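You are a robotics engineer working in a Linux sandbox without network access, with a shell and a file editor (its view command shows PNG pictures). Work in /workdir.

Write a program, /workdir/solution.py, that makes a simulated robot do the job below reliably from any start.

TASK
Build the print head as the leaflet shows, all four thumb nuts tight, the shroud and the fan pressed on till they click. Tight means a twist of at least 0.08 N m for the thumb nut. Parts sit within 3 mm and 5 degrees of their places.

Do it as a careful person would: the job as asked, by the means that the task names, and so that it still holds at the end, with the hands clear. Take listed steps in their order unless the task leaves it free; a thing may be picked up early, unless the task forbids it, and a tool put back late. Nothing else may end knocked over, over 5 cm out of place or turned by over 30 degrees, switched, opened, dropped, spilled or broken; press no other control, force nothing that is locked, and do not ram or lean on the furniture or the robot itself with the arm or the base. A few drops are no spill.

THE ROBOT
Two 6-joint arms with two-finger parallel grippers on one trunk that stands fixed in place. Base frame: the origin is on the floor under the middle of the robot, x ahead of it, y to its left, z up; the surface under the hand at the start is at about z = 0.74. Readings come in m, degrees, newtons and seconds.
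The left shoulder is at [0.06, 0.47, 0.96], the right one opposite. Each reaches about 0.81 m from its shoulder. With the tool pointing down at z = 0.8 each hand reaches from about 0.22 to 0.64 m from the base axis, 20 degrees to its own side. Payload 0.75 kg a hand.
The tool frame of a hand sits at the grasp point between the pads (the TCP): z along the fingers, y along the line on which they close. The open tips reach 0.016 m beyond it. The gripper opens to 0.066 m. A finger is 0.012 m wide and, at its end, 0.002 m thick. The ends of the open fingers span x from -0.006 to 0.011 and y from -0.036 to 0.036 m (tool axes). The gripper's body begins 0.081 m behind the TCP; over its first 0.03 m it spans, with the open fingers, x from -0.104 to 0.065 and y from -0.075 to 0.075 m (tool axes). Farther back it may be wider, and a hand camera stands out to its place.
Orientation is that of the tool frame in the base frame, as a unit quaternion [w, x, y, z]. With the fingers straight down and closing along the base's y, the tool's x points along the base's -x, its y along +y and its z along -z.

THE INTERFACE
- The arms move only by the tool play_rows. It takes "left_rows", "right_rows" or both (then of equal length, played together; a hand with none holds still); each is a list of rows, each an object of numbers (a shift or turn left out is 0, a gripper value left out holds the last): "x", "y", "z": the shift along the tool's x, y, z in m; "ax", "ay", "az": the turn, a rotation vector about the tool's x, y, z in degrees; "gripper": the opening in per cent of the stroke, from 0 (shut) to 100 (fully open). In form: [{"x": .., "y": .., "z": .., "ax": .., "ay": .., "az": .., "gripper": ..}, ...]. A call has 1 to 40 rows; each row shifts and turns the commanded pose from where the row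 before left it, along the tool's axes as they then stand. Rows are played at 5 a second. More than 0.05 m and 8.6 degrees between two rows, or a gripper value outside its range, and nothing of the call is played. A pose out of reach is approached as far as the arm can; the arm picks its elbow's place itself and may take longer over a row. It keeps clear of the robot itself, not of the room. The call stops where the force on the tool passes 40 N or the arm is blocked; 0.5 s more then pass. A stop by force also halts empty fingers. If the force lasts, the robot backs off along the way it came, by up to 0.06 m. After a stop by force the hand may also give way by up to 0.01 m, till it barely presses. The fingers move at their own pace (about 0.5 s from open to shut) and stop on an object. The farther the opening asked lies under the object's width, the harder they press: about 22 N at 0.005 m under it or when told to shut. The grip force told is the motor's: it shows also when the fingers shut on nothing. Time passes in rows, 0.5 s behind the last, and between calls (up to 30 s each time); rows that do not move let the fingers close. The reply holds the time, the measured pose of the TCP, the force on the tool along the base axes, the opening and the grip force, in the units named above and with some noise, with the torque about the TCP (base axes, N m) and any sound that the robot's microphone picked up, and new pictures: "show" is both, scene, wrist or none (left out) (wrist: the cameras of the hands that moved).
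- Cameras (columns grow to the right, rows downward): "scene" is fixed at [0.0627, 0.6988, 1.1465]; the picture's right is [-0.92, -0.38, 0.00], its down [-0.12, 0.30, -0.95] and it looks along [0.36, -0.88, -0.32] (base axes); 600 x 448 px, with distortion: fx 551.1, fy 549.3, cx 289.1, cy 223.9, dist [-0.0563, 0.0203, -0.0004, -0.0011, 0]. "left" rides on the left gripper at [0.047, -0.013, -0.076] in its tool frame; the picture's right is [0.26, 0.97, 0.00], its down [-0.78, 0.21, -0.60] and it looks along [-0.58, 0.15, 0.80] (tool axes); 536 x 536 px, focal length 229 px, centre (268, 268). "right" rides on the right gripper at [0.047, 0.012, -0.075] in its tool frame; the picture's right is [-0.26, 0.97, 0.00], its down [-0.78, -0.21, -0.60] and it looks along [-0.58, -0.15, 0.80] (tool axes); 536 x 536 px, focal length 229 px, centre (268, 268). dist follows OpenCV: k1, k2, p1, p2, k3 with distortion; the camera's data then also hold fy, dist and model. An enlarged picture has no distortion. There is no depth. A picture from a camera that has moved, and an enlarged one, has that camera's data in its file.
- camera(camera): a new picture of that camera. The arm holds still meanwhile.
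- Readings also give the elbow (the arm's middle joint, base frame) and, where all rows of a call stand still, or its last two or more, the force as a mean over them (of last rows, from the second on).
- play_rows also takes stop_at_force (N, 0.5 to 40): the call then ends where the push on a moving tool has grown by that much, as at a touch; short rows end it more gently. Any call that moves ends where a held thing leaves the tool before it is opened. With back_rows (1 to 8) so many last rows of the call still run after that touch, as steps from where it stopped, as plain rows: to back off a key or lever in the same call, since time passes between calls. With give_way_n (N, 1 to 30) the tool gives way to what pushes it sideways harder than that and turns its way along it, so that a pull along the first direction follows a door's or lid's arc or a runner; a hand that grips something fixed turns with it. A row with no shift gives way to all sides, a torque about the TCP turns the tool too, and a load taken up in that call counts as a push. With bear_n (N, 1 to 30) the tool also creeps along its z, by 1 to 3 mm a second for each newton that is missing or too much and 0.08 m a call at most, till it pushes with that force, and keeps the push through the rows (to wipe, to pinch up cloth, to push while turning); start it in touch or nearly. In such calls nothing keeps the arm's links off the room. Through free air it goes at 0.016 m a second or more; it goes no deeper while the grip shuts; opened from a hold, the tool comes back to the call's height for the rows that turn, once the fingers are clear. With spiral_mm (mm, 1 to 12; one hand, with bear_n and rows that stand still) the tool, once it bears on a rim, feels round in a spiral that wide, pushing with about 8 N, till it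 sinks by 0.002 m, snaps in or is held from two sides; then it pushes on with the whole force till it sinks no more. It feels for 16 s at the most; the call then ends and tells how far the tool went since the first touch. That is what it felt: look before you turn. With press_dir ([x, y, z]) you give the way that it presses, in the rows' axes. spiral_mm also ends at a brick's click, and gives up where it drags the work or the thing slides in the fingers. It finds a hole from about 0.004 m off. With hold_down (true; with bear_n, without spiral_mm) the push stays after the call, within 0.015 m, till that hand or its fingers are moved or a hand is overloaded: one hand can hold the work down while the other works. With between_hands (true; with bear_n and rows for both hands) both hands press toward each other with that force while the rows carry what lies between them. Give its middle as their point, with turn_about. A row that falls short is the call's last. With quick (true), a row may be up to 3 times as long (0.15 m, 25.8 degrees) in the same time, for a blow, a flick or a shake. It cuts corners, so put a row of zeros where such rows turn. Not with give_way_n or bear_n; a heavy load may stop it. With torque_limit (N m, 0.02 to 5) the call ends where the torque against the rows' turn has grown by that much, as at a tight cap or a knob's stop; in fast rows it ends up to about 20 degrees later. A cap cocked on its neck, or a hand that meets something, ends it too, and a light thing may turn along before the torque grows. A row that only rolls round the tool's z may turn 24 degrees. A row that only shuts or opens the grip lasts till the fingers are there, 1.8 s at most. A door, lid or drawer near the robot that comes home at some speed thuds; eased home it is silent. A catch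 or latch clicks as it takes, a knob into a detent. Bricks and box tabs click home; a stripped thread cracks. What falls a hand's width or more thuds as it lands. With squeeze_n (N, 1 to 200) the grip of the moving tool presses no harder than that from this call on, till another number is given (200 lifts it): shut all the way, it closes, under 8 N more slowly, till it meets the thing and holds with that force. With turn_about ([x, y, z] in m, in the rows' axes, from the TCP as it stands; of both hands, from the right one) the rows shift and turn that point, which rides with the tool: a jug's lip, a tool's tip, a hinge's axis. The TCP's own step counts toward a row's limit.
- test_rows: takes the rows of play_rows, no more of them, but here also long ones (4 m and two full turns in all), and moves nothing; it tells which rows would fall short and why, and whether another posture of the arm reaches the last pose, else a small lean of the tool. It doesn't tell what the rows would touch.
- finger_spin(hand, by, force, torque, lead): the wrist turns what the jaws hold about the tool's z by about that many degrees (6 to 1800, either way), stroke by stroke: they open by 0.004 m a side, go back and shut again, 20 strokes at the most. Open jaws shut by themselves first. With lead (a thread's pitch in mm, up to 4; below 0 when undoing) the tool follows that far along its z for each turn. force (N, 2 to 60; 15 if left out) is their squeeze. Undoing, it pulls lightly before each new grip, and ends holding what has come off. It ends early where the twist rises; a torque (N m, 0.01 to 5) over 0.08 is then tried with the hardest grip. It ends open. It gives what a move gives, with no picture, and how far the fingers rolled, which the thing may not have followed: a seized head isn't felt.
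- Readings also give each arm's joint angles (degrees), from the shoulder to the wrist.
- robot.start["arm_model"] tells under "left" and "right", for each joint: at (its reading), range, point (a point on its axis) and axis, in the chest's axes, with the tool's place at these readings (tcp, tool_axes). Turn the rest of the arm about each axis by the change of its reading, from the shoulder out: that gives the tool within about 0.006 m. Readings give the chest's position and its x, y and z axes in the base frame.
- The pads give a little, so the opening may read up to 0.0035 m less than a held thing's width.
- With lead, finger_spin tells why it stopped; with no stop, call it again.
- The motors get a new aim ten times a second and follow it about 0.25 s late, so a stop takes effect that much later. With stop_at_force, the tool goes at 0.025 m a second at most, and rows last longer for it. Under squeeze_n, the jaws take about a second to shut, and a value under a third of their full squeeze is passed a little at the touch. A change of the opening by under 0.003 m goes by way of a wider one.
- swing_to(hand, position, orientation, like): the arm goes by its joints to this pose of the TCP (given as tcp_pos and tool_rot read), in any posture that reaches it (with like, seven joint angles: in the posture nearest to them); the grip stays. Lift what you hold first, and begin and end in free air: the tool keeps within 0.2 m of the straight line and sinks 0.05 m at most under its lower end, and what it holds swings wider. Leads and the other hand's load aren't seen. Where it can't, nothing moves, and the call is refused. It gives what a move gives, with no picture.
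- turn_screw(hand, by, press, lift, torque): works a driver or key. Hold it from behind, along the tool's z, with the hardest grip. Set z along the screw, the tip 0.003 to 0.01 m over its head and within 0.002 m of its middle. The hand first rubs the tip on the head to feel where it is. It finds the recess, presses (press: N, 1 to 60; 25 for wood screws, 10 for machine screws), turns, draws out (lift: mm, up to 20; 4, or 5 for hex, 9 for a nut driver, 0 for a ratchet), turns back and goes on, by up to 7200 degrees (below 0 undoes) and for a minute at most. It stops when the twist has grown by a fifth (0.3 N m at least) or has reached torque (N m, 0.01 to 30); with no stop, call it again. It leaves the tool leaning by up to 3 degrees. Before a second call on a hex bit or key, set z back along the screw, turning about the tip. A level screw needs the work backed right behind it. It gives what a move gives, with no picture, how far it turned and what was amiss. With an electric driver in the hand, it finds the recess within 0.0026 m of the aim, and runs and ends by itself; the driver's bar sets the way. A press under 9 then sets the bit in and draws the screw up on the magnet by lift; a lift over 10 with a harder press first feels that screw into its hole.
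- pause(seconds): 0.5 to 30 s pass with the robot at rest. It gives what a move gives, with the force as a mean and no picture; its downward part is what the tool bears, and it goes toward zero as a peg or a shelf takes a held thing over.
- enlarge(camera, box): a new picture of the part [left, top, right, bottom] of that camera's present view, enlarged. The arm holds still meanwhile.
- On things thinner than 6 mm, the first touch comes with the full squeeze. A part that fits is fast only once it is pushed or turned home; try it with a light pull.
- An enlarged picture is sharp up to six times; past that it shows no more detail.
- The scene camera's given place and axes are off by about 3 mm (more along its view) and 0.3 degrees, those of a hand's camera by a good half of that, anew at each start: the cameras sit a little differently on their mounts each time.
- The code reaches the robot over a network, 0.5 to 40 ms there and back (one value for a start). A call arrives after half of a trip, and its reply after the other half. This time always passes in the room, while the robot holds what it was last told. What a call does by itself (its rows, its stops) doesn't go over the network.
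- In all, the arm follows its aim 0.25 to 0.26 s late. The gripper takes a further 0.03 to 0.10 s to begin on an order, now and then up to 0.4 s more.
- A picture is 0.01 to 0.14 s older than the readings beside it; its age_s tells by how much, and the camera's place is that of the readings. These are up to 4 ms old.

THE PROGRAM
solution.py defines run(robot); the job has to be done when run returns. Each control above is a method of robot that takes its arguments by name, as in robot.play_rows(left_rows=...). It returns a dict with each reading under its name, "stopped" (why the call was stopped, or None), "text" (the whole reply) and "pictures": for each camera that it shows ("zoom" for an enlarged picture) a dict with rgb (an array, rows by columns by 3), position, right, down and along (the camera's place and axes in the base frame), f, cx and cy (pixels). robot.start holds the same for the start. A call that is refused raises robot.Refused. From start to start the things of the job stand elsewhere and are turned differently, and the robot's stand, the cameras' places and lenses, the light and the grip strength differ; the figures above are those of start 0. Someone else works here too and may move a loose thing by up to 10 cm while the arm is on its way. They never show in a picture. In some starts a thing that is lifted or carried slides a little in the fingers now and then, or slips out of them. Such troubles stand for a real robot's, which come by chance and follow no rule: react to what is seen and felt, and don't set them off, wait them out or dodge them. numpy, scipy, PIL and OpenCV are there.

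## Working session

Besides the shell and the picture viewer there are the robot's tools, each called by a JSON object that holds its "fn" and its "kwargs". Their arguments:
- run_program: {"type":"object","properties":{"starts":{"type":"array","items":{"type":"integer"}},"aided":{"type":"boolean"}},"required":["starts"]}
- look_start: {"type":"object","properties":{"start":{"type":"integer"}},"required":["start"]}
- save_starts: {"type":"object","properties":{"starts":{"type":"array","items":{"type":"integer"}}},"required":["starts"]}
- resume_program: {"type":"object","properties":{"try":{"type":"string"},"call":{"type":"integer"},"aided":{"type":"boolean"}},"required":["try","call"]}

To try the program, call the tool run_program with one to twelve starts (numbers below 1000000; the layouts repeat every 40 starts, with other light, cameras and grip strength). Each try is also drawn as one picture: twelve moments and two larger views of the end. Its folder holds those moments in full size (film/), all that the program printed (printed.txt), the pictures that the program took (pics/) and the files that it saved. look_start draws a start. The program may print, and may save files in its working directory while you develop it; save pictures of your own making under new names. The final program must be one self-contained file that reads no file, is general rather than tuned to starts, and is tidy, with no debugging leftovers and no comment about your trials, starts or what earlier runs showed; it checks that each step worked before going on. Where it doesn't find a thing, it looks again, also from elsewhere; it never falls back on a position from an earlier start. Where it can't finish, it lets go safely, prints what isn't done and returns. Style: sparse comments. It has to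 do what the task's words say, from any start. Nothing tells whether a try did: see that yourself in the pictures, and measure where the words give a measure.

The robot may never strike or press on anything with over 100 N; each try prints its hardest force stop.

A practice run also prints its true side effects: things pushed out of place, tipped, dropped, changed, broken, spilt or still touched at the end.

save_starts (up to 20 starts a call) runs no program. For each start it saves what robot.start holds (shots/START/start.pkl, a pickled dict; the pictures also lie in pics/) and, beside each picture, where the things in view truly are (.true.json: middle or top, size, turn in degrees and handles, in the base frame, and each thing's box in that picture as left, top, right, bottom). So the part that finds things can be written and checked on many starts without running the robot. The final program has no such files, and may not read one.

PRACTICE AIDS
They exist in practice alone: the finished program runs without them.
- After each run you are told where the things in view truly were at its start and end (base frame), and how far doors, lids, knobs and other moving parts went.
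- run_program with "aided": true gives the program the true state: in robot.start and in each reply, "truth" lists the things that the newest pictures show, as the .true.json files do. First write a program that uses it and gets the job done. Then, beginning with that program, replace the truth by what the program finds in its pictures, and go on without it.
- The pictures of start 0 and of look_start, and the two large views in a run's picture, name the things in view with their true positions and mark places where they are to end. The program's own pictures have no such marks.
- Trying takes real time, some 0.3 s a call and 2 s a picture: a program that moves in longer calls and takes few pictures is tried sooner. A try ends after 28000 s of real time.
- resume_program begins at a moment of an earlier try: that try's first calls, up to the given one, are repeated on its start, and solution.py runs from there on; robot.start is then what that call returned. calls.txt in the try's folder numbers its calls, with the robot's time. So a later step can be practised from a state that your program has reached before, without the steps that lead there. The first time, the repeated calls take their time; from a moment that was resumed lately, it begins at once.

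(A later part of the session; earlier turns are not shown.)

```bash
cd /workdir; cat src/handle.py
```

```text
TIP = np.array([0, 0, 0.016])
# For pressing on each kind: the height of its top, the gap between the fingertips and their place along its y (mm).
TOPS = {'round': (9, 7, 0), 'hex': (9, 7, 0), 'wheel': (10, 12, 0), 'mount': (8, 8, 0), 'hotend': (22, 8, 7),
        'shroud': (26, 34, 0), 'fan': (10, 10, 0)}
CLICKING = ('shroud', 'fan')


def take_hold(bench, arm, part, grasp):
    def goal(height=0.0):
        return shifted(part.T @ grasp.onto, UP * height)

    print('== pick', part.kind, part.T[:2, 3] * 1000, arm.side, 'tilt', grasp.tilt, grasp.lean, 'width', grasp.width, 'clock %.0f' % dbg.clock)  #DBG
    bench.travel(arm, goal(0.045), grasp.opening)
    part.doubt(0.001, 0.13 if part.kind == 'hex' else 0.02)
    bench.check(arm, part)
    arm.settle(goal(0.016), PAD, across=0.002, height=0.005, tries=3)
    bench.check(arm, part)
    arm.move(goal())
    arm.settle(goal(), PAD, across=0.0013, height=0.0015, lean=0.035, tries=4)
    if np.linalg.norm(arm.miss(goal(), PAD)[:3]) < 0.005:
        arm.jaws(0)
    dbg.true(part.kind, part.T[:3, 3])  #DBG
    print('    closed', arm.width, arm.miss(goal(), PAD) * MM)  #DBG
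    if not max(grasp.width - 0.0045, 0.001) < arm.width < grasp.width + 0.002:
        arm.jaws(grasp.opening)
        part.doubt(0.003, 0.1)
        part.missed.append((arm.side, goal()[:3, :3]))
        raise Setback('the fingers missed the %s' % part.kind)
    part.grip = inv(grasp.T) @ grasp.onto @ inv(arm.pose()) @ part.T
    part.grip = frame([0, -apply(part.grip, apply(grasp.T, PAD))[1], 0]) @ part.grip
    arm.held, part.width = part, arm.width


def pick(bench, arm, part, grasp):
    take_hold(bench, arm, part, grasp)
    arm.move(shifted(arm.pose(), UP * 0.014), still=0)


def inspect(bench, arm):
    """A close look at the part in the hand and at the plate behind it."""
    part = arm.held
    view = arm.picture(arm.box_around(apply(part.grip, part.shape.corners), 110))
    good = bench.fit_grip(arm, view)
    if part is not bench.plate and bench.plate in bench.parts:
        bench.sight(arm, view, bench.plate)
    dbg.view(view, arm)  #DBG
    return good


def release(arm):
    part, T = arm.held, arm.pose() @ arm.held.grip
    part.grip, arm.held = None, None
    part.put(T, 0.0015, 0.03)
    arm.jaws(arm.width + 0.009)
    arm.move(shifted(arm.pose(), UP * 0.04))


def set_down(bench, arm, seat):
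    part = arm.held

    def goal(height=0.0):
        return shifted(seat, UP * height) @ inv(part.grip)

    height = max(0.015, 0.5 * part.shape.radius)
    bench.travel(arm, goal(height))
    bench.look(arm)
    inspect(bench, arm)
    if np.abs(gap(goal(height), arm.pose())[3:]).max() > 0.1:
        bench.travel(arm, goal(height))
    for _ in range(3):
        arm.move(goal(-0.0015))
        if arm.miss(goal(), PAD)[2] > -0.003:
            break
    else:
        arm.bear(6)
        arm.lean(0)
    print('    down', seat[:2, 3] * 1000, arm.miss(goal(), PAD) * MM, 'press %.1f' % arm.press)  #DBG
    release(arm)
    bench.check(arm, part)
    dbg.true(part.kind, part.T[:3, 3])  #DBG


def relay(bench, part, plan):
    _, arm, grasp, seat = plan
    if part is bench.plate and handle_of(bench):
        take_hold(bench, arm, part, grasp)
        arm.move(seat @ inv(part.grip), 0.006)
        print('    slid', seat[:2, 3] * 1000, arm.miss(seat @ inv(part.grip), PAD) * MM, 'press %.1f' % arm.press)  #DBG
        release(arm)
        bench.check(arm, part)
        dbg.true(part.kind, part.T[:3, 3])  #DBG
    else:
        pick(bench, arm, part, grasp)
        set_down(bench, arm, seat)


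def put_away(bench, arm):
    part = arm.held
    seats, costs = free_places(bench, part, [arm])
    poses = seats @ inv(part.grip)
    for i in np.argsort(costs + strain(arm, poses) + np.random.uniform(0, 0.5, len(costs)))[:300]:
        if workable(bench, arm, poses[i], part.width + 0.009, part, {}) < np.inf:
            return set_down(bench, arm, seats[i])
    set_down(bench, arm, part.T)


def site_plate(bench, seat=np.eye(4), hands=1):
    """Bring the plate to where it is easy to work on and so many hands reach this seat; parts in its way are moved."""
    plate = bench.plate
    for _ in range(6):
        for _, T, hull, blocking in [place for place in plate_places(bench) if len(reaching(bench, place[1] @ seat)) >= hands][:20]:
            if np.allclose(T, plate.T) and not blocking:
                return
            move = plan_relay(bench, blocking, bench.arms, hull) if blocking else (plate, plan_move(bench, plate, T[None], 50, {}))
            if move and move[1]:
                print('== site', T[:2, 3], [p.kind for p in blocking])  #DBG
                relay(bench, *move)
                break
        else:
            return


def fetch(bench, kind, seat):
    """Take up a part of this kind so that it can go to its seat; gives the arm and the seat as it will be turned."""
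    plate = bench.plate
    for detours in range(5):
        seats = np.array([plate.T @ seat @ turned(np.radians(a)) for a in TURNS[kind]])
        inward = (plate.T[:2, 3] - seats[0, :2, 3]) / 0.05
        loose, cache, best = [p for p in bench.lying() if p.kind == kind], {}, None
        if not loose:
            break
        for part in loose:
            plan = plan_move(bench, part, seats, STEEPEST[kind], cache, lambda T: -0.5 * T[:, :2, 0] @ inward,
                             best[1][0] if best else 9 + 8 * detours)
            best = (part, plan) if plan else best
        if best:
            part, (_, arm, grasp, place) = best
            seat = inv(plate.T) @ place
            pick(bench, arm, part, grasp)
            return arm, seat
        readiest = [min(bench.arms, key=lambda a: upright(a, seats[:1, :3, 3], 0.09)[0])]
        move = plan_relay(bench, loose, readiest if detours else reaching(bench, seats[0]) or readiest)
        move = move or plan_relay(bench, [p for p in loose if not reaching(bench, p.T)], bench.arms)
        beside = [p for p in bench.lying(plate) if any(p is not o and between(outline(p, p.T), outline(o, o.T)) < 0.012 for o in loose)]
        move = move or plan_relay(bench, beside, bench.arms)
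        if move:
            relay(bench, *move)
        else:
            site_plate(bench, seat, 2 - detours % 2)
    bench.parts = [p for p in bench.parts if p.kind != kind]
    raise Setback('there is no %s within reach' % kind)


class Fitting:
    """A part on its way to a seat on the plate, which it first meets lead above that."""

    def __init__(self, bench, arm, seat, lead):
        self.bench, self.arm, self.part, self.seat, self.lead = bench, arm, arm.held, seat, lead
        self.grip, self.turns, self.clicks, self.snaps = None, 0.0, bench.clicks, arm.snaps

    @property
    def place(self):
        return self.bench.plate.T @ self.seat

    def goal(self, height=0.0):
        return shifted(self.place, UP * height) @ inv(self.part.grip)

    def off(self):
        """How far the held part is beside its seat and above it."""
        e = gap(self.arm.pose() @ self.part.grip, self.place)
        print('    off', e * MM, 'press %.1f' % self.arm.press, self.arm.force)  #DBG
        return np.hypot(*e[:2]), e[2]

    def approach(self, height):
        self.bench.travel(self.arm, self.goal(self.lead + height))
        self.bench.check(self.arm, self.bench.plate)

    def snagged(self):
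        self.bench.check(self.arm, self.bench.plate)
        return False

    def line_up(self):
        """Hover just over the seat; tells whether the part is ready to go down."""
        arm = self.arm
        if not inspect(self.bench, arm):
            arm.move(shifted(self.goal(self.lead + 0.02), np.random.uniform(-0.01, 0.01, 3) * [1, 1, 0]))
            return self.snagged()
        point = self.part.grip[:3, 3]
        arm.settle(self.goal(self.lead + 0.0035), point, across=0.0012, height=0.002)
        return self.snagged() or arm.settle(self.goal(self.lead + 0.003), point, across=0.0006, height=0.0022) or self.snagged()

    def review(self):
        self.bench.plate.doubt(0.001, 0.015)
        self.bench.look(self.arm)
        inspect(self.bench, self.arm)
        return self.off()

    def comes_along(self):
        """Lift the held part a little; where the plate follows, set it down again and say so."""
        arm, plate, rest = self.arm, self.bench.plate, self.arm.pose()

        def resting():
            return refine(arm.picture(), Body(plate.shape, plate.T, spread([0.001] * 3 + [0.005] * 3), arm.blockers())).score

        before = resting()
        arm.settle(shifted(rest, UP * 0.011), PAD, across=0.003, height=0.002, tries=3)
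        fast = resting() < max(0.7 * before, 0.3)
        print('    pull', before, fast)  #DBG
        if fast:
            arm.move(shifted(rest, -UP * 0.002), 0.004)
        return fast

    def insert(self):
        arm, lead = self.arm, self.lead
        last = 0.001 if self.part.kind in CLICKING else -0.001
        first = max(lead - 0.007, last)
        self.approach(0.014)
        for _ in range(8):
            if not self.line_up():
                continue
            arm.move(self.goal(first), 0.003)
            if self.off()[1] < max(lead - 0.0035, 0.0032):
                if first > last:
                    arm.move(self.goal(last), 0.007)
                beside, above = self.review()
                if beside < 0.0025 and above < max(lead - 0.006, 0.0032):
                    self.grip = self.part.grip
                    return release(arm)
            arm.move(self.goal(lead + 0.008))
            self.bench.plate.doubt(0.001, 0.015)
            self.bench.check(arm, self.bench.plate)
        raise Setback('the %s would not go on' % self.part.kind)

    def hand_at(self, height, ahead, along=0.0):
        """The upright hand, turned as it is, with its fingertips over the part."""
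        x = self.arm.pose()[:3, 0]
        R = rot([0, 0, np.arctan2(-x[1], -x[0])]) @ DOWN
        return frame(apply(self.place, [0, along, height]), R) @ frame([-ahead, 0, 0] - TIP)

    def press(self, forces):
        """Push on the part with the fingertips, ever harder till it clicks."""
        arm, (top, width, along) = self.arm, np.array(TOPS[self.part.kind]) / 1000
        arm.move(self.hand_at(top + self.lead + 0.004, 0.0035, along), grip=width)
        arm.settle(self.hand_at(top + 0.005, 0.0035, along), TIP, across=0.0012, height=0.003)
        arm.move(self.hand_at(top - 0.002, 0.0035, along), 0.003)
        for force in forces:
            arm.bear(force)
            if self.bench.clicks > self.clicks:
                break
        arm.lean(0)
        arm.move(shifted(arm.pose(), UP * 0.03))
        self.bench.plate.doubt(0.002, 0.03)

    def rests(self, height=0.0):
        """Whether the part is seen to rest on its seat, or that far above it."""
        bench, arm, plate, shape = self.bench, self.arm, self.bench.plate, self.part.shape
        bench.look(arm)
        view = arm.picture(arm.box_at(apply(self.place, shape.centre), shape.radius + 0.012))
        bench.sight(arm, view, plate)
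        view.T, place = arm.pose() @ arm.eye, shifted(self.place, UP * height)
        cov = spread([0.0007, 0.0007, 0.003, 0.02, 0.02, 0.02])
        blockers = arm.blockers() + [(s, plate.T @ T, -0.0005) for s, T in bench.pieces]
        poses = [place @ frame([0, 0, 0.014 * a], rot([a, 0, 0])) for a in ((0, 0.12, 0.24) if self.part.kind == 'hotend' else (0,))]
        body = max((locate(view, shape, T, cov, blockers) for T in poses), key=lambda b: b.score)
        above = (apply(body.T, shape.corners) - apply(place, shape.corners))[:, 2].max()
        print('    rests %.2f/%d c%.2f above %.1f' % (body.score, body.count, coloured(view, body), above * 1000), gap(body.T, self.place) * MM)  #DBG
        dbg.view(view, arm)  #DBG
        dbg.true(self.part.kind, self.place[:3, 3])  #DBG
        dbg.true('plate', plate.T[:3, 3])  #DBG
        return body.score > PASS[self.part.kind] and coloured(view, body) > 0.5 and above < 0.003

    def home(self):
        """See to it that the part is on its seat, and has clicked if it should."""
        kind = self.part.kind
        if kind in CLICKING:
            self.press((10, 18, 26, 31))
            print('    CLICKS', self.bench.clicks)  #DBG
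            seated = self.rests()
            return self.bench.clicks > self.clicks or seated and kind == 'fan' and self.arm.snaps > self.snaps
        if kind != 'hotend' and self.rests():
            return True
        self.press((8,))
        return self.rests()

    def retake(self):
        """Grip the part again as it was held, and lift it; False if it is fast."""
        bench, arm, part = self.bench, self.arm, self.part
        bench.plate.shape, hand = Shape.joined(bench.pieces), self.place @ inv(self.grip)
        arm.move(shifted(hand, UP * 0.03), grip=part.width + 0.012)
        arm.settle(shifted(hand, UP * 0.015), PAD, across=0.0012, height=0.003)
        arm.settle(shifted(hand, UP * 0.001), PAD, across=0.0013, height=0.002, tries=3)
        arm.jaws(0)
        if abs(arm.width - part.width) > 0.003:
            arm.jaws(part.width + 0.012)
            raise Setback('the %s is not on its seat' % part.kind)
        arm.held, part.grip = part, inv(arm.pose()) @ self.place
        bench.parts.append(part)
        if part.kind in CLICKING and self.comes_along():
            release(arm)
            return False
        arm.move(self.goal(self.lead + 0.01))
        return True

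    def fit(self):
        for attempt in range(3):
            if attempt and not self.retake():
                return True
            self.insert()
            self.show()
            if self.home():
                return True
        return False

    def show(self, height=0.0):
        """From now on the plate is looked for with this part on it."""
        bench = self.bench
        bench.parts = [p for p in bench.parts if p is not self.part]
        bench.plate.shape = Shape.joined(bench.pieces + [(self.part.shape, shifted(self.seat, UP * height))])

    def done(self):
        self.show()
        self.bench.pieces.append((self.part.shape, self.seat))
        self.bench.loose[self.part.kind] -= 1


class Nut(Fitting):
    """A thumb nut is spun down by its rim; the last turns are made by bearing on its top, which also pins the loose plate."""

    END, PITCH, TURNS = np.radians(168), 0.0008, 6.0

    def snagged(self):
        """A nut that dips onto its post may catch the thread; the plate then lifts with it and looks amiss."""
        return not self.bench.look(self.arm)[1][self.bench.plate]

    def start(self):
        """Set the nut on its post and give it a first turn."""
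        arm, lead = self.arm, self.lead
        q = arm.solve(self.goal(lead))
        if q is not None:
            self.seat = self.seat @ turned(q[5] * arm.chain.clockwise + np.radians(160))
        self.approach(0.022)
        for _ in range(8):
            if not self.line_up():
                continue
            arm.move(self.goal(lead - 0.005), 0.003)
            arm.lean(4)
            beside, above = self.review()
            if beside < 0.0014 and above < lead - 0.0013 or self.comes_along():
                arm.held = None
                self.show(self.up)
                return self.stroke()
        raise Setback('the nut would not start')

    def stroke(self):
        arm, begun = self.arm, self.arm.wound
        arm.lean(4)
        arm.roll(self.END - arm.wound)
        self.turns += (arm.wound - begun) / 2 / np.pi
        arm.lean(0, [opening(0.026)])

    @property
    def up(self):
        return self.PITCH * max(self.TURNS + 0.2 - self.turns, 0)

    def follow_plate(self):
        """Find the plate again, which may have turned with the nut."""
        bench, arm, plate = self.bench, self.arm, self.bench.plate
        self.show(self.up)
        view, before, pivot = arm.picture(), plate.T, frame(self.place[:3, 3])
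        uv, c = view.project(self.place[:3, 3])
        for angles, reach in ((np.arange(-12, 5, 2), 5), (np.arange(-60, 13, 3), 35), (np.arange(0, 360, 3), 10)):
            poses = [pivot @ turned(a) @ inv(pivot) @ before for a in np.radians(angles)]
            for _, k, shift in search(view, plate.shape, poses, reach, arm.blockers(), 1 + reach / 20)[:3]:
                plate.put(shifted(poses[k], view.on_plane(uv + shift, pivot[2, 3]) - pivot[:3, 3]), 0.002 + reach / 2e4, 0.04)
                seen = bench.sight(arm, view, plate)
                dbg.view(view, arm)  #DBG
                if seen:
                    self.turns += min(gap(plate.T, before)[5], 0) / 2 / np.pi
                    dbg.nut(self, before)  #DBG
                    return
        plate.put(before, 0.002, 0.03)
        bench.parts.remove(plate)
        raise Setback('the plate has moved')

    def spin(self):
        """Run the nut most of the way down; False if it isn't on its post."""
        arm = self.arm
        for _ in range(9):
            if self.turns > self.TURNS - 1.7:
                break
            arm.roll(-self.END - arm.wound)
            self.follow_plate()
            goal = self.hand_at(self.up + 0.005, 0.0005)
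            arm.settle(goal, TIP, across=0.0013, height=0.002, tries=6)
            if np.abs(arm.miss(goal, TIP)[:3]).max() > 0.003:
                continue
            arm.jaws(0)
            if arm.width > 0.015:
                self.stroke()
                continue
            arm.move(shifted(goal, UP * 0.025), grip=0.026)
            if not self.rests(self.up):
                return False
        return True

    def come_back(self):
        bench = self.bench
        self.arm = arm = min(bench.arms, key=lambda a: upright(a, self.place[None, :3, 3], 0.09)[0])
        out = self.place[:3, 3] - arm.shoulder
        bench.travel(arm, frame(self.place[:3, 3] + UP * 0.055, rot([0, 0, np.arctan2(out[1], out[0])]) @ DOWN), 0.026)
        bench.check(arm, bench.plate)

    def onto_top(self, wound, ahead):
        arm = self.arm
        arm.move(self.hand_at(self.up + 0.015, ahead), still=0)
        arm.roll(wound - arm.wound, after=[opening(0.012)])
        self.follow_plate()
        arm.settle(self.hand_at(self.up + 0.0125, ahead), TIP, across=0.0007, height=0.002, lean=0.012)
        arm.move(self.hand_at(self.up + 0.008, ahead), 0.003)

    def rub(self, turn):
        """A light stroke on top: the fingertips slip once the nut is seated."""
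        self.onto_top(-self.END, 0)
        self.arm.lean(9)
        self.arm.roll(np.radians(turn))
        self.turns += turn / 360
        self.arm.lean(0)

    def wrench(self, force, limit):
        """Bear hard on the nut and turn; tells whether the twist rose to the limit."""
        arm, inward, x = self.arm, (self.bench.plate.T - self.place)[:2, 3], self.arm.pose()[:2, 0]
        wound = arm.wound + np.arctan2(x[1], x[0]) - np.arctan2(inward[1], inward[0]) - 0.3
        self.onto_top(np.clip((wound + np.pi) % (2 * np.pi) - np.pi, -self.END, self.END - 0.8), 0.003)
        arm.bear(force)
        begun = arm.wound  #DBG
        tight = not arm.roll(np.radians(45), 2.6, torque_limit=limit)
        print('    WRENCH', tight, limit, 'rolled %.1f' % np.degrees(arm.wound - begun), 'twist %.3f' % arm.twist, 'press %.1f' % arm.press)  #DBG
        arm.lean(0)
        return tight

    def tighten(self):
        while self.turns < self.TURNS - 0.02:
            self.rub(np.clip(360 * (self.TURNS - self.turns), 30, 320))
        for attempt in range(12):
            tight = self.wrench(min(25 + attempt, 29), 0.11 if attempt < 2 else 0.095)
            if tight:
                break
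            if attempt % 3 == 2:
                self.rub(200)
        self.arm.move(shifted(self.arm.pose(), UP * 0.025))
        self.follow_plate()
        return tight
```

```bash
cd /workdir; cat src/job.py src/bench.py
```

```text
# Hand poses for the first look round: place, height, heading and tilt.
SURVEY = [(0.29, 0.17, 0.24, -0.2, 0), (0.42, 0.24, 0.22, -0.05, 0), (0.5, 0.2, 0.2, -0.15, 0.25),
          (0.4, 0.05, 0.15, -1.7, 0), (0.42, 0.27, 0.17, 2.0, 0)]
# The leaflet's steps: kind, seat above the deck and how far above it the part first meets the work (mm).
STEPS = ([(kind, (*at, 0), POST_TOP - DECK) for kind, at in zip(('round', 'round', 'hex', 'hex'), POSTS)]
         + [('wheel', (*at, 9.3), 26) for at in POSTS] + [('mount', (0, 0, 19.3), 16)] + [('nut', (*at, 27.5), 7.5) for at in POSTS]
         + [('hotend', (0, 3, 27.3), 12), ('shroud', (0, 0, 27.3), 10), ('fan', (0, 0, 53.3), 5)])


class Unfinished(Exception):
    pass


def survey(bench):
    """Find the parts and the free table, and learn from the pictures how each arm errs."""
    fingers = np.array([(x, k * y, z) for k in (-1, 1) for x, y, z in ((0, 0.04, 0.016), (0.02, 0.05, -0.02))])
    for arm in bench.arms:
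        views, closeups = [], [arm.picture(arm.box_around(fingers))]
        for x, y, z, yaw, tilt in SURVEY:
            bench.travel(arm, frame([x, y * arm.sign, TABLE + z], rot([0, 0, yaw * arm.sign]) @ rot([0, -tilt, 0]) @ DOWN))
            if not views:
                arm.fit_fingers(closeups + [arm.picture(arm.box_around(fingers))])
            views.append((bench.scan(arm), arm.q))
        for view, q in views:
            view.T = arm.pose(q) @ arm.eye
            bench.table.see(view, arm.blockers(arm.pose(q), 0.002))
    gather(bench, bench.plate.T[:2, 3])
    if bench.plate not in bench.parts:
        raise Unfinished('the plate was not found')
    for part in bench.lying():
        bench.table.cover(outline(part, part.T))


def look_out(bench, point, distance, roll):
    """Bring a hand's camera over a place on the table; gives that arm, or None."""
    for tilt in (0, 0.25, 0.5, 0.75):
        for arm in sorted(bench.arms, key=lambda a: (a.parked, -a.sign * point[1])):
            out = point - arm.shoulder[:2]
            R = rot([0, 0, np.arctan2(out[1], out[0])]) @ rot([0, -tilt, 0]) @ rot([0, 0, roll]) @ DOWN
            goal = frame([*point, TABLE] - R[:, 2] * distance, R)
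            if arm.solve(goal, 0.01) is not None:
                bench.travel(arm, goal)
                return arm


def gather(bench, near):
    """Look from ever more places, and ever less choosily, till every loose part is known."""
    doubted = []
    for least, distance, roll in ((0.5, 0.2, 0), (0.42, 0.17, 0.9), (0.35, 0.15, -0.9)):
        places = [near] + sorted((np.array([x, y]) for x in (0.28, 0.43, 0.58) for y in (-0.33, -0.11, 0.11, 0.33)),
                                 key=lambda p: np.linalg.norm(p - near))
        while places and bench.missing():
            print('  gather', bench.missing())  #DBG
            unsure = [p for p in bench.lying() if not p.sure and doubted.count(p) < 2]
            doubted += unsure[:1]
            arm = look_out(bench, unsure[0].T[:2, 3], 0.12, roll) if unsure else look_out(bench, places.pop(0), distance, roll)
            if arm:
                bench.scan(arm, least)


def recover(bench):
    """Lift the hands, find whatever is missing and lay down what they still hold."""
    bench.parts = [p for p in bench.parts if p.grip is None or any(arm.held is p for arm in bench.arms)]
    if all(arm.held is not bench.plate for arm in bench.arms):
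        bench.plate.grip = None
    arm = min(bench.arms, key=lambda a: a.pose()[2, 3])
    near = arm.pose()[:2, 3]
    arm.move(shifted(arm.pose(), UP * 0.04))
    arm = look_out(bench, near, 0.15, 0)
    if arm:
        bench.scan(arm, 0.5)
    gather(bench, near)
    if bench.plate not in bench.parts:
        raise Unfinished('the plate was not found again')
    for arm in bench.arms:
        if arm.held:
            put_away(bench, arm)


def make_room(bench, seat):
    """The plate wanders as it is worked on: find what it has shoved, and site it anew if need be."""
    plate = bench.plate
    hull = outline(plate, plate.T)
    shoved = [p for p in bench.lying(plate) if between(hull, outline(p, p.T)) < 0.003]
    if shoved:
        print('== shoved', [p.kind for p in shoved])  #DBG
        bench.parts = [p for p in bench.parts if p not in shoved]
        gather(bench, plate.T[:2, 3])
        if plate not in bench.parts:
            raise Setback('the plate is not where it was')
    if shoved or not reaching(bench, plate.T @ seat) or not bench.table.holds(hull, 0.005):
        site_plate(bench, seat)


def screw_down(bench, nut, visits):
    """Whether the nut got tight; None if it isn't on its post."""
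    if next(visits):
        make_room(bench, nut.seat)
        nut.come_back()
    return nut.tighten() if nut.spin() else None


def build(bench, kind, seat, lead):
    seat = frame((np.array(seat) + [0, 0, DECK]) / 1000)
    make_room(bench, seat)
    arm, seat = fetch(bench, kind, seat)
    work = (Nut if kind == 'nut' else Fitting)(bench, arm, seat, lead / 1000)
    if kind == 'nut':
        work.start()
        good = persist(bench, screw_down, work, itertools.count())
    else:
        good = work.fit()
    if good is None:
        bench.plate.shape = Shape.joined(bench.pieces)
        raise Setback('the nut is not on its post')
    if not good:
        bench.doubts.append('a nut may not be tight' if kind == 'nut' else 'the %s may not be home' % kind)
    work.done()


def press_shroud(bench):
    """The shroud may spring out as the fan goes on; it is then pressed home by its sides."""
    plan = plan_move(bench, bench.plate, bench.plate.T[None], 10, {})
    if plan:
        _, arm, grasp, _ = plan
        take_hold(bench, arm, bench.plate, grasp)
        for force in (6, 14, 22):
            if bench.clicks < len(CLICKING):
                arm.bear(force)
        arm.lean(0)
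        release(arm)
    if bench.clicks < len(CLICKING):
        bench.doubts.append('a catch may not have taken')


def persist(bench, action, *args):
    for attempt in range(8):
        try:
            if attempt:
                recover(bench)
            return action(bench, *args)
        except Setback as trouble:
            print('Trying again: %s.' % trouble)
    raise Unfinished('too many setbacks')


def run(robot):
    robot = dbg.robot = Spy(robot)  #DBG
    bench, steps = Bench(robot), list(STEPS)
    if STATE:  #DBG
        bench = dbg.restore(robot)  #DBG
        steps = steps[len(bench.pieces) - 1:]  #DBG
    try:
        if not STATE:  #DBG
            survey(bench)  #DEDENT
            dbg.save(bench, 'survey')  #DBG
        if len(bench.pieces) == 1:  #DBG
            persist(bench, site_plate)  #DEDENT
        while steps:
            dbg.save(bench, steps[0][0])  #DBG
            persist(bench, build, *steps[0])
            steps.pop(0)
        if bench.clicks < len(CLICKING):
            persist(bench, press_shroud)
        print('All parts are on, but %s.' % ' and '.join(bench.doubts) if bench.doubts else 'The print head is built.')
    except (Unfinished, Setback, robot.Refused) as reason:
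        print('Stopped: %s. Not fitted: %s.' % (reason, ', '.join(step[0] for step in steps) or 'nothing'))
    for arm in bench.arms:
        try:
            if arm.held:
                put_away(bench, arm)
        except Setback as trouble:
            print('While laying a part down, %s.' % trouble)
        bench.park(arm)
    print('END clock %.0f calls %d real %.0f' % (dbg.clock, robot.calls, time.time() - dbg.t0))  #DBG


KIT = {'plate': 1, 'mount': 1, 'hotend': 1, 'shroud': 1, 'fan': 1, 'wheel': 4, 'nut': 4, 'round': 2, 'hex': 2}
# The turn (degrees) after which each kind looks the same again.
PERIOD = {'plate': 360, 'mount': 360, 'hotend': 360, 'shroud': 180, 'fan': 90, 'hex': 60, 'wheel': 1, 'nut': 1, 'round': 1}
SWAY = np.array([0.0015, 0.0003, 0.001, 0.01, 0.04, 0.02])


class Part:
    """A loose part; it rests on the table unless a hand holds it at the pose grip."""

    def __init__(self, kind, filt):
        self.kind, self.shape, self.filt = kind, SHAPES[kind], filt
        self.at = filt.add(np.zeros(3), np.zeros(3))
        self.grip, self.width, self.sure, self.score, self.missed = None, 0.0, False, 0.0, []

    @property
    def T(self):
        x, y, yaw = self.filt.x[self.at]
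        return frame([x, y, TABLE], rot([0, 0, yaw]))

    def put(self, T, shift, turn):
        self.filt.reset(self.at, [T[0, 3], T[1, 3], heading(T)], np.zeros(3))
        self.doubt(shift, turn)

    def doubt(self, shift, turn):
        self.filt.loosen(self.at, [shift, shift, turn * (self.kind not in ROUND)])


class Bench:
    """Both arms and what is known of the parts on the table."""

    def __init__(self, robot):
        self.filt, self.table = Filter(), Table()
        self.arms = [Arm(robot, side, self.filt) for side in ('left', 'right')]
        self.parts, self.loose, self.doubts = [], dict(KIT), []
        self.plate = Part('plate', self.filt)
        self.pieces = [(self.plate.shape, np.eye(4))]

    def lying(self, but=None):
        return [p for p in self.parts if p.grip is None and p is not but]

    @property
    def clicks(self):
        """How many catches were heard to take, less those heard to let go."""
        return sum(arm.snaps - arm.pops for arm in self.arms)

    def missing(self):
        return [kind for kind, count in self.loose.items() if sum(p.kind == kind and p.sure for p in self.parts) < count]

    def linked(self, arm, view, part):
        """How a part's pose in a picture changes with the filter's state, and the noise that no fit gets below."""
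        at = part.T[:3, 3]
        H = -arm.slopes(at)
        H[[0, 1, 5], part.at] = np.eye(3)
        ray, depth = at - view.T[:3, 3], view.project(at)[1][2]
        edge, span = 0.00008 + 0.25 * depth / view.f, part.shape.radius
        noise = np.diag([edge ** 2] * 3 + [(edge / span) ** 2] * 3)
        noise[:3, :3] += np.outer(ray, ray) / (ray @ ray) * (edge * depth / span) ** 2
        return H, noise

    def learn(self, arm, view, part, body):
        H, noise = self.linked(arm, view, part)
        damp = np.linalg.inv(np.eye(6) + body.info @ noise)
        self.filt.update(H, damp @ body.info, damp @ (body.info @ gap(body.T, part.T) + body.pull))

    def sight(self, arm, view, part):
        """Match one part in a picture and learn from it where the part and the hand are."""
        view.T, T = arm.pose() @ arm.eye, part.T
        uv, c = view.project(apply(T, part.shape.centre))
        size = part.shape.radius * view.f / max(c[2], 0.01)
        if c[2] < 0.02 or size < 4 or (uv < -size).any() or (uv > view.size + size).any():
            return None
        H, noise = self.linked(arm, view, part)
        others = [(p.shape, p.T, 0.001) for p in self.lying(part) if np.linalg.norm(p.T[:2, 3] - T[:2, 3]) < 0.15]
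        cov = H @ self.filt.P @ H.T + noise / 4
        n = int(np.sqrt(cov[5, 5]) / 0.04) * (part.kind not in ROUND)
        body = locate(view, part.shape, T, cov, arm.blockers() + others, np.arange(-n, n + 1) * 0.1)
        good = body.count >= 16 and body.score > PASS[part.kind] and body.surprise < 30
        dbg.fit(view, part, body, good, T)  #DBG
        if good:
            self.learn(arm, view, part, body)
        return good if body.count >= 16 else None

    def look(self, arm, box=None):
        """Take a picture; tells for each part whether it was found (None: out of sight)."""
        view = arm.picture(box)
        found = {part: self.sight(arm, view, part) for part in sorted(self.lying(), key=lambda p: -p.shape.radius)}
        view.T = arm.pose() @ arm.eye
        dbg.view(view, arm)  #DBG
        return view, found

    def check(self, arm, part):
        """Look that a part is still where it was, or forget it."""
        if self.look(arm)[1][part]:
            return
        part.doubt(0.003, 0.05)
        if not self.look(arm, arm.box_at(apply(part.T, part.shape.centre), part.shape.radius + 0.015))[1][part]:
            self.parts.remove(part)
            raise Setback('the %s is not where it was' % part.kind)

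    def identify(self, arm, at, kinds):
        """Enlarge a spot, fit these kinds to it and keep the best that passes as a part."""
        shapes = {kind: self.plate.shape if kind == 'plate' else SHAPES[kind] for kind in kinds}
        view = arm.picture(arm.box_at(at, max(s.radius for s in shapes.values()) * 1.1 + 0.006))
        blockers = arm.blockers() + [(p.shape, p.T, 0.001) for p in self.lying() if np.linalg.norm(p.T[:3, 3] - at) < 0.15]
        H, fits = arm.slopes(at), []
        for kind, shape in shapes.items():
            centre = view.on_plane(view.project(at)[0], TABLE + min(shape.centre[2], 0.01))
            uv, c = view.project(centre)
            poses = [frame([*centre[:2], TABLE]) @ turned(a) for a in np.radians(np.arange(0, PERIOD[kind], 6))]
            cov = H @ self.filt.P @ H.T + spread([0.004, 0.004, 0.001, 0.01, 0.01, 0.1 * (kind not in ROUND)])
            for _, k, shift in search(view, shape, poses, int((0.5 * shape.radius + 0.002) * view.f / c[2]), blockers, 1.5 + view.f / 900)[:6]:
                body = Body(shape, shifted(poses[k], view.on_plane(uv + shift, centre[2]) - centre), cov, blockers)
                body.colour = coloured(view, refine(view, body, (7, 6, 5, 4, 3, 2, 2)))
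                dbg.cand(kind, body)  #DBG
                # Pictures of the parts stand at the back, so a find there has to be a clear one.
                least = PASS[kind] + (0.25 if centre[0] > 0.7 else 0.02)
                if body.count >= 30 and body.score > least and body.colour > 0.6 and body.surprise < 25:
                    fits.append((body.score + 0.2 * body.colour, kind, body))
        dbg.view(view, arm)  #DBG
        if fits:
            _, kind, body = max(fits, key=lambda f: f[0])
            flipped = body.T @ turned(np.pi)
            if kind == 'mount' and telling(view, body.shape, flipped, blockers) > telling(view, body.shape, body.T, blockers):
                body = refine(view, Body(body.shape, flipped, body.root @ body.root.T, blockers))
            part = self.plate if kind == 'plate' else Part(kind, self.filt)
            if part in self.parts and part.score > body.score:
                return
            centre = apply(body.T, part.shape.centre)
            part.put(shifted(body.T, view.on_plane(view.project(centre)[0], TABLE + part.shape.centre[2]) - centre), 0.1, 0.5)
            self.learn(arm, view, part, body)
            self.parts = [p for p in self.parts if p is not part] + [part]
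            part.sure, part.score = body.score > PASS[kind] + 0.25, body.score
            print('  found', kind, part.T[:2, 3] * 1000, '%.0f' % np.degrees(heading(part.T)), '%.2f %.2f' % (body.score, body.colour))  #DBG

    def scan(self, arm, least=0.55):
        """Take a picture; confirm or forget the parts that it should show, and take in new ones."""
        view, found = self.look(arm)
        for part in found:
            centre = apply(part.T, part.shape.centre)
            doubtful = found[part] is False or found[part] is None and not part.sure
            if doubtful and view.open_to(centre[None], arm.blockers(margin=0.004), 12)[0] and view.steep(centre):
                found[part] = self.sight(arm, arm.picture(arm.box_at(centre, part.shape.radius + 0.012)), part)
                if found[part] is False:
                    print('  forget', part.kind, part.T[:2, 3] * 1000)  #DBG
                    self.parts.remove(part)
            part.sure |= bool(found[part])
        view.T = arm.pose() @ arm.eye
        for uv, kinds in self.table.spots(view, arm.blockers(margin=0.002), least):
            at = view.on_plane(uv, TABLE + 0.003)
            kinds = [kind for kind in kinds if kind in self.missing()]
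            near = min(np.linalg.norm((at - a.shoulder)[:2]) for a in self.arms) < 0.78
            if kinds and near and view.open_to(at[None], [(p.shape, p.T, 0.004) for p in self.lying()])[0]:
                dbg.spot(at, kinds)  #DBG
                self.identify(arm, at, kinds)
                view.T = arm.pose() @ arm.eye
        self.parts = [p for p in self.parts if p.sure or p.kind in self.missing()]
        return view

    def fit_grip(self, arm, view):
        """Find how the held part sits in the fingers, in which it may have slid and swung."""
        part, T, view.T = arm.held, view.T, arm.eye
        fingers = [(s, F, 0.0006) for s, F in hand_parts(np.eye(4), arm.width)]

        def fit(grip):
            lever = np.eye(6)
            lever[:3, 3:] = np.cross(np.eye(3), grip[:3, 3] - PAD).T
            return locate(view, part.shape, grip, lever @ spread(SWAY) @ lever.T, fingers)

        body = fit(part.grip)
        if body.score < PASS[part.kind] + 0.15:
            down, pivot = -arm.pose()[2, :3], frame(apply(inv(part.grip), PAD))
            grips = [frame(PAD + down * slide, rot([0, pitch, 0])) @ frame(-PAD) @ part.grip @ pivot @ turned(yaw) @ inv(pivot)
                     for slide in (0, 0.002, 0.004, 0.006) for pitch in np.arange(-0.3, 0.31, 0.1)
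                     for yaw in (np.arange(-0.9, 0.91, 0.075) if part is self.plate else (0,))]
            ranked = search(view, part.shape, grips, int(view.f / 60), fingers, 1 + view.f / 900)
            other = max([body] + [fit(grips[k]) for _, k, _ in ranked[:8]], key=lambda b: b.score)
            body = other if other.score > body.score + 0.08 else body
        dbg.grip(view, part, body, arm)  #DBG
        view.T = T
        if body.score > PASS[part.kind]:
            part.grip = body.T
        return body.score > PASS[part.kind]

    def room(self, T, width, part=None, within=0.012):
        """The least distance between a hand at this pose and anything on the bench."""
        pieces = hand_parts(T, width) + [(SHAPES['palm'], T)]
        palm = apply(T, SHAPES['palm'].corners)
        height = palm[:, 2] - TABLE
        # Tall things stand at the back of the table, leaning away.
        least = min(within, height.min() - 0.005, (self.table.margin(palm) + 0.5 * height + (palm[:, 0] < 0.6)).min())
        for other in self.lying(part):
            place = other.T
            for shape, F in pieces:
                least = min(least, clearance(shape, F, other.shape, place, within))
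        return least

    def rise(self, arm, T, margin):
        """How far a hand at this pose must rise to pass over what lies there."""
        pieces = hand_parts(T, arm.width) + [(SHAPES['palm'], T)] + ([(arm.held.shape, T @ arm.held.grip)] if arm.held else [])
        pts = np.vstack([apply(F, shape.pts[::3]) for shape, F in pieces])
        need = TABLE - pts[:, 2].min()
        for other in self.lying():
            near = np.linalg.norm(pts[:, :2] - apply(other.T, other.shape.centre)[:2], axis=1) < other.shape.radius + 0.02
            if near.any():
                need = max(need, TABLE + other.shape.corners[:, 2].max() - pts[near, 2].min())
        return need + margin

    def travel(self, arm, goal, grip=None):
        """Go to a pose, over whatever lies between."""
        for other in self.arms:
            if other is not arm and not other.parked:
                self.park(other)
        if not self.swing(arm, goal, grip):
            raise Setback('the %s arm did not get through' % arm.side)

    def swing(self, arm, goal, grip=None):
        end = arm.solve(goal)
        if end is None:
            return False
        start, margin = arm.pose(), max(0.016, 0.6 * arm.held.shape.radius) if arm.held else 0.025
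        n = int(max(np.linalg.norm(gap(goal, start)[:3]) / 0.04, np.abs(end - arm.q).max() / 0.13)) + 1
        joints = np.linspace(arm.q, end, n + 1)
        poses = [arm.pose(q) for q in joints]
        level = np.linspace(start[2, 3], goal[2, 3], n + 1)
        need = np.array([T[2, 3] + self.rise(arm, T, margin) for T in poses])
        need = np.max([need, np.r_[need[1:], 0], np.r_[0, need[:-1]]], axis=0)
        if n < 2:
            need[:] = 0
        path = [arm.chain.raised(q, z - T[2, 3]) for q, T, z in zip(joints, poses, np.maximum(level, need))]
        if need[0] < start[2, 3]:
            path = path[1:]
        if need[-1] > goal[2, 3]:
            path.append(end)
        return arm.follow(path, grip)

    def park(self, arm):
        self.swing(arm, frame([0.33, 0.4 * arm.sign, TABLE + 0.2], rot([0, 0, -0.25 * arm.sign]) @ DOWN))
        arm.parked = True
```

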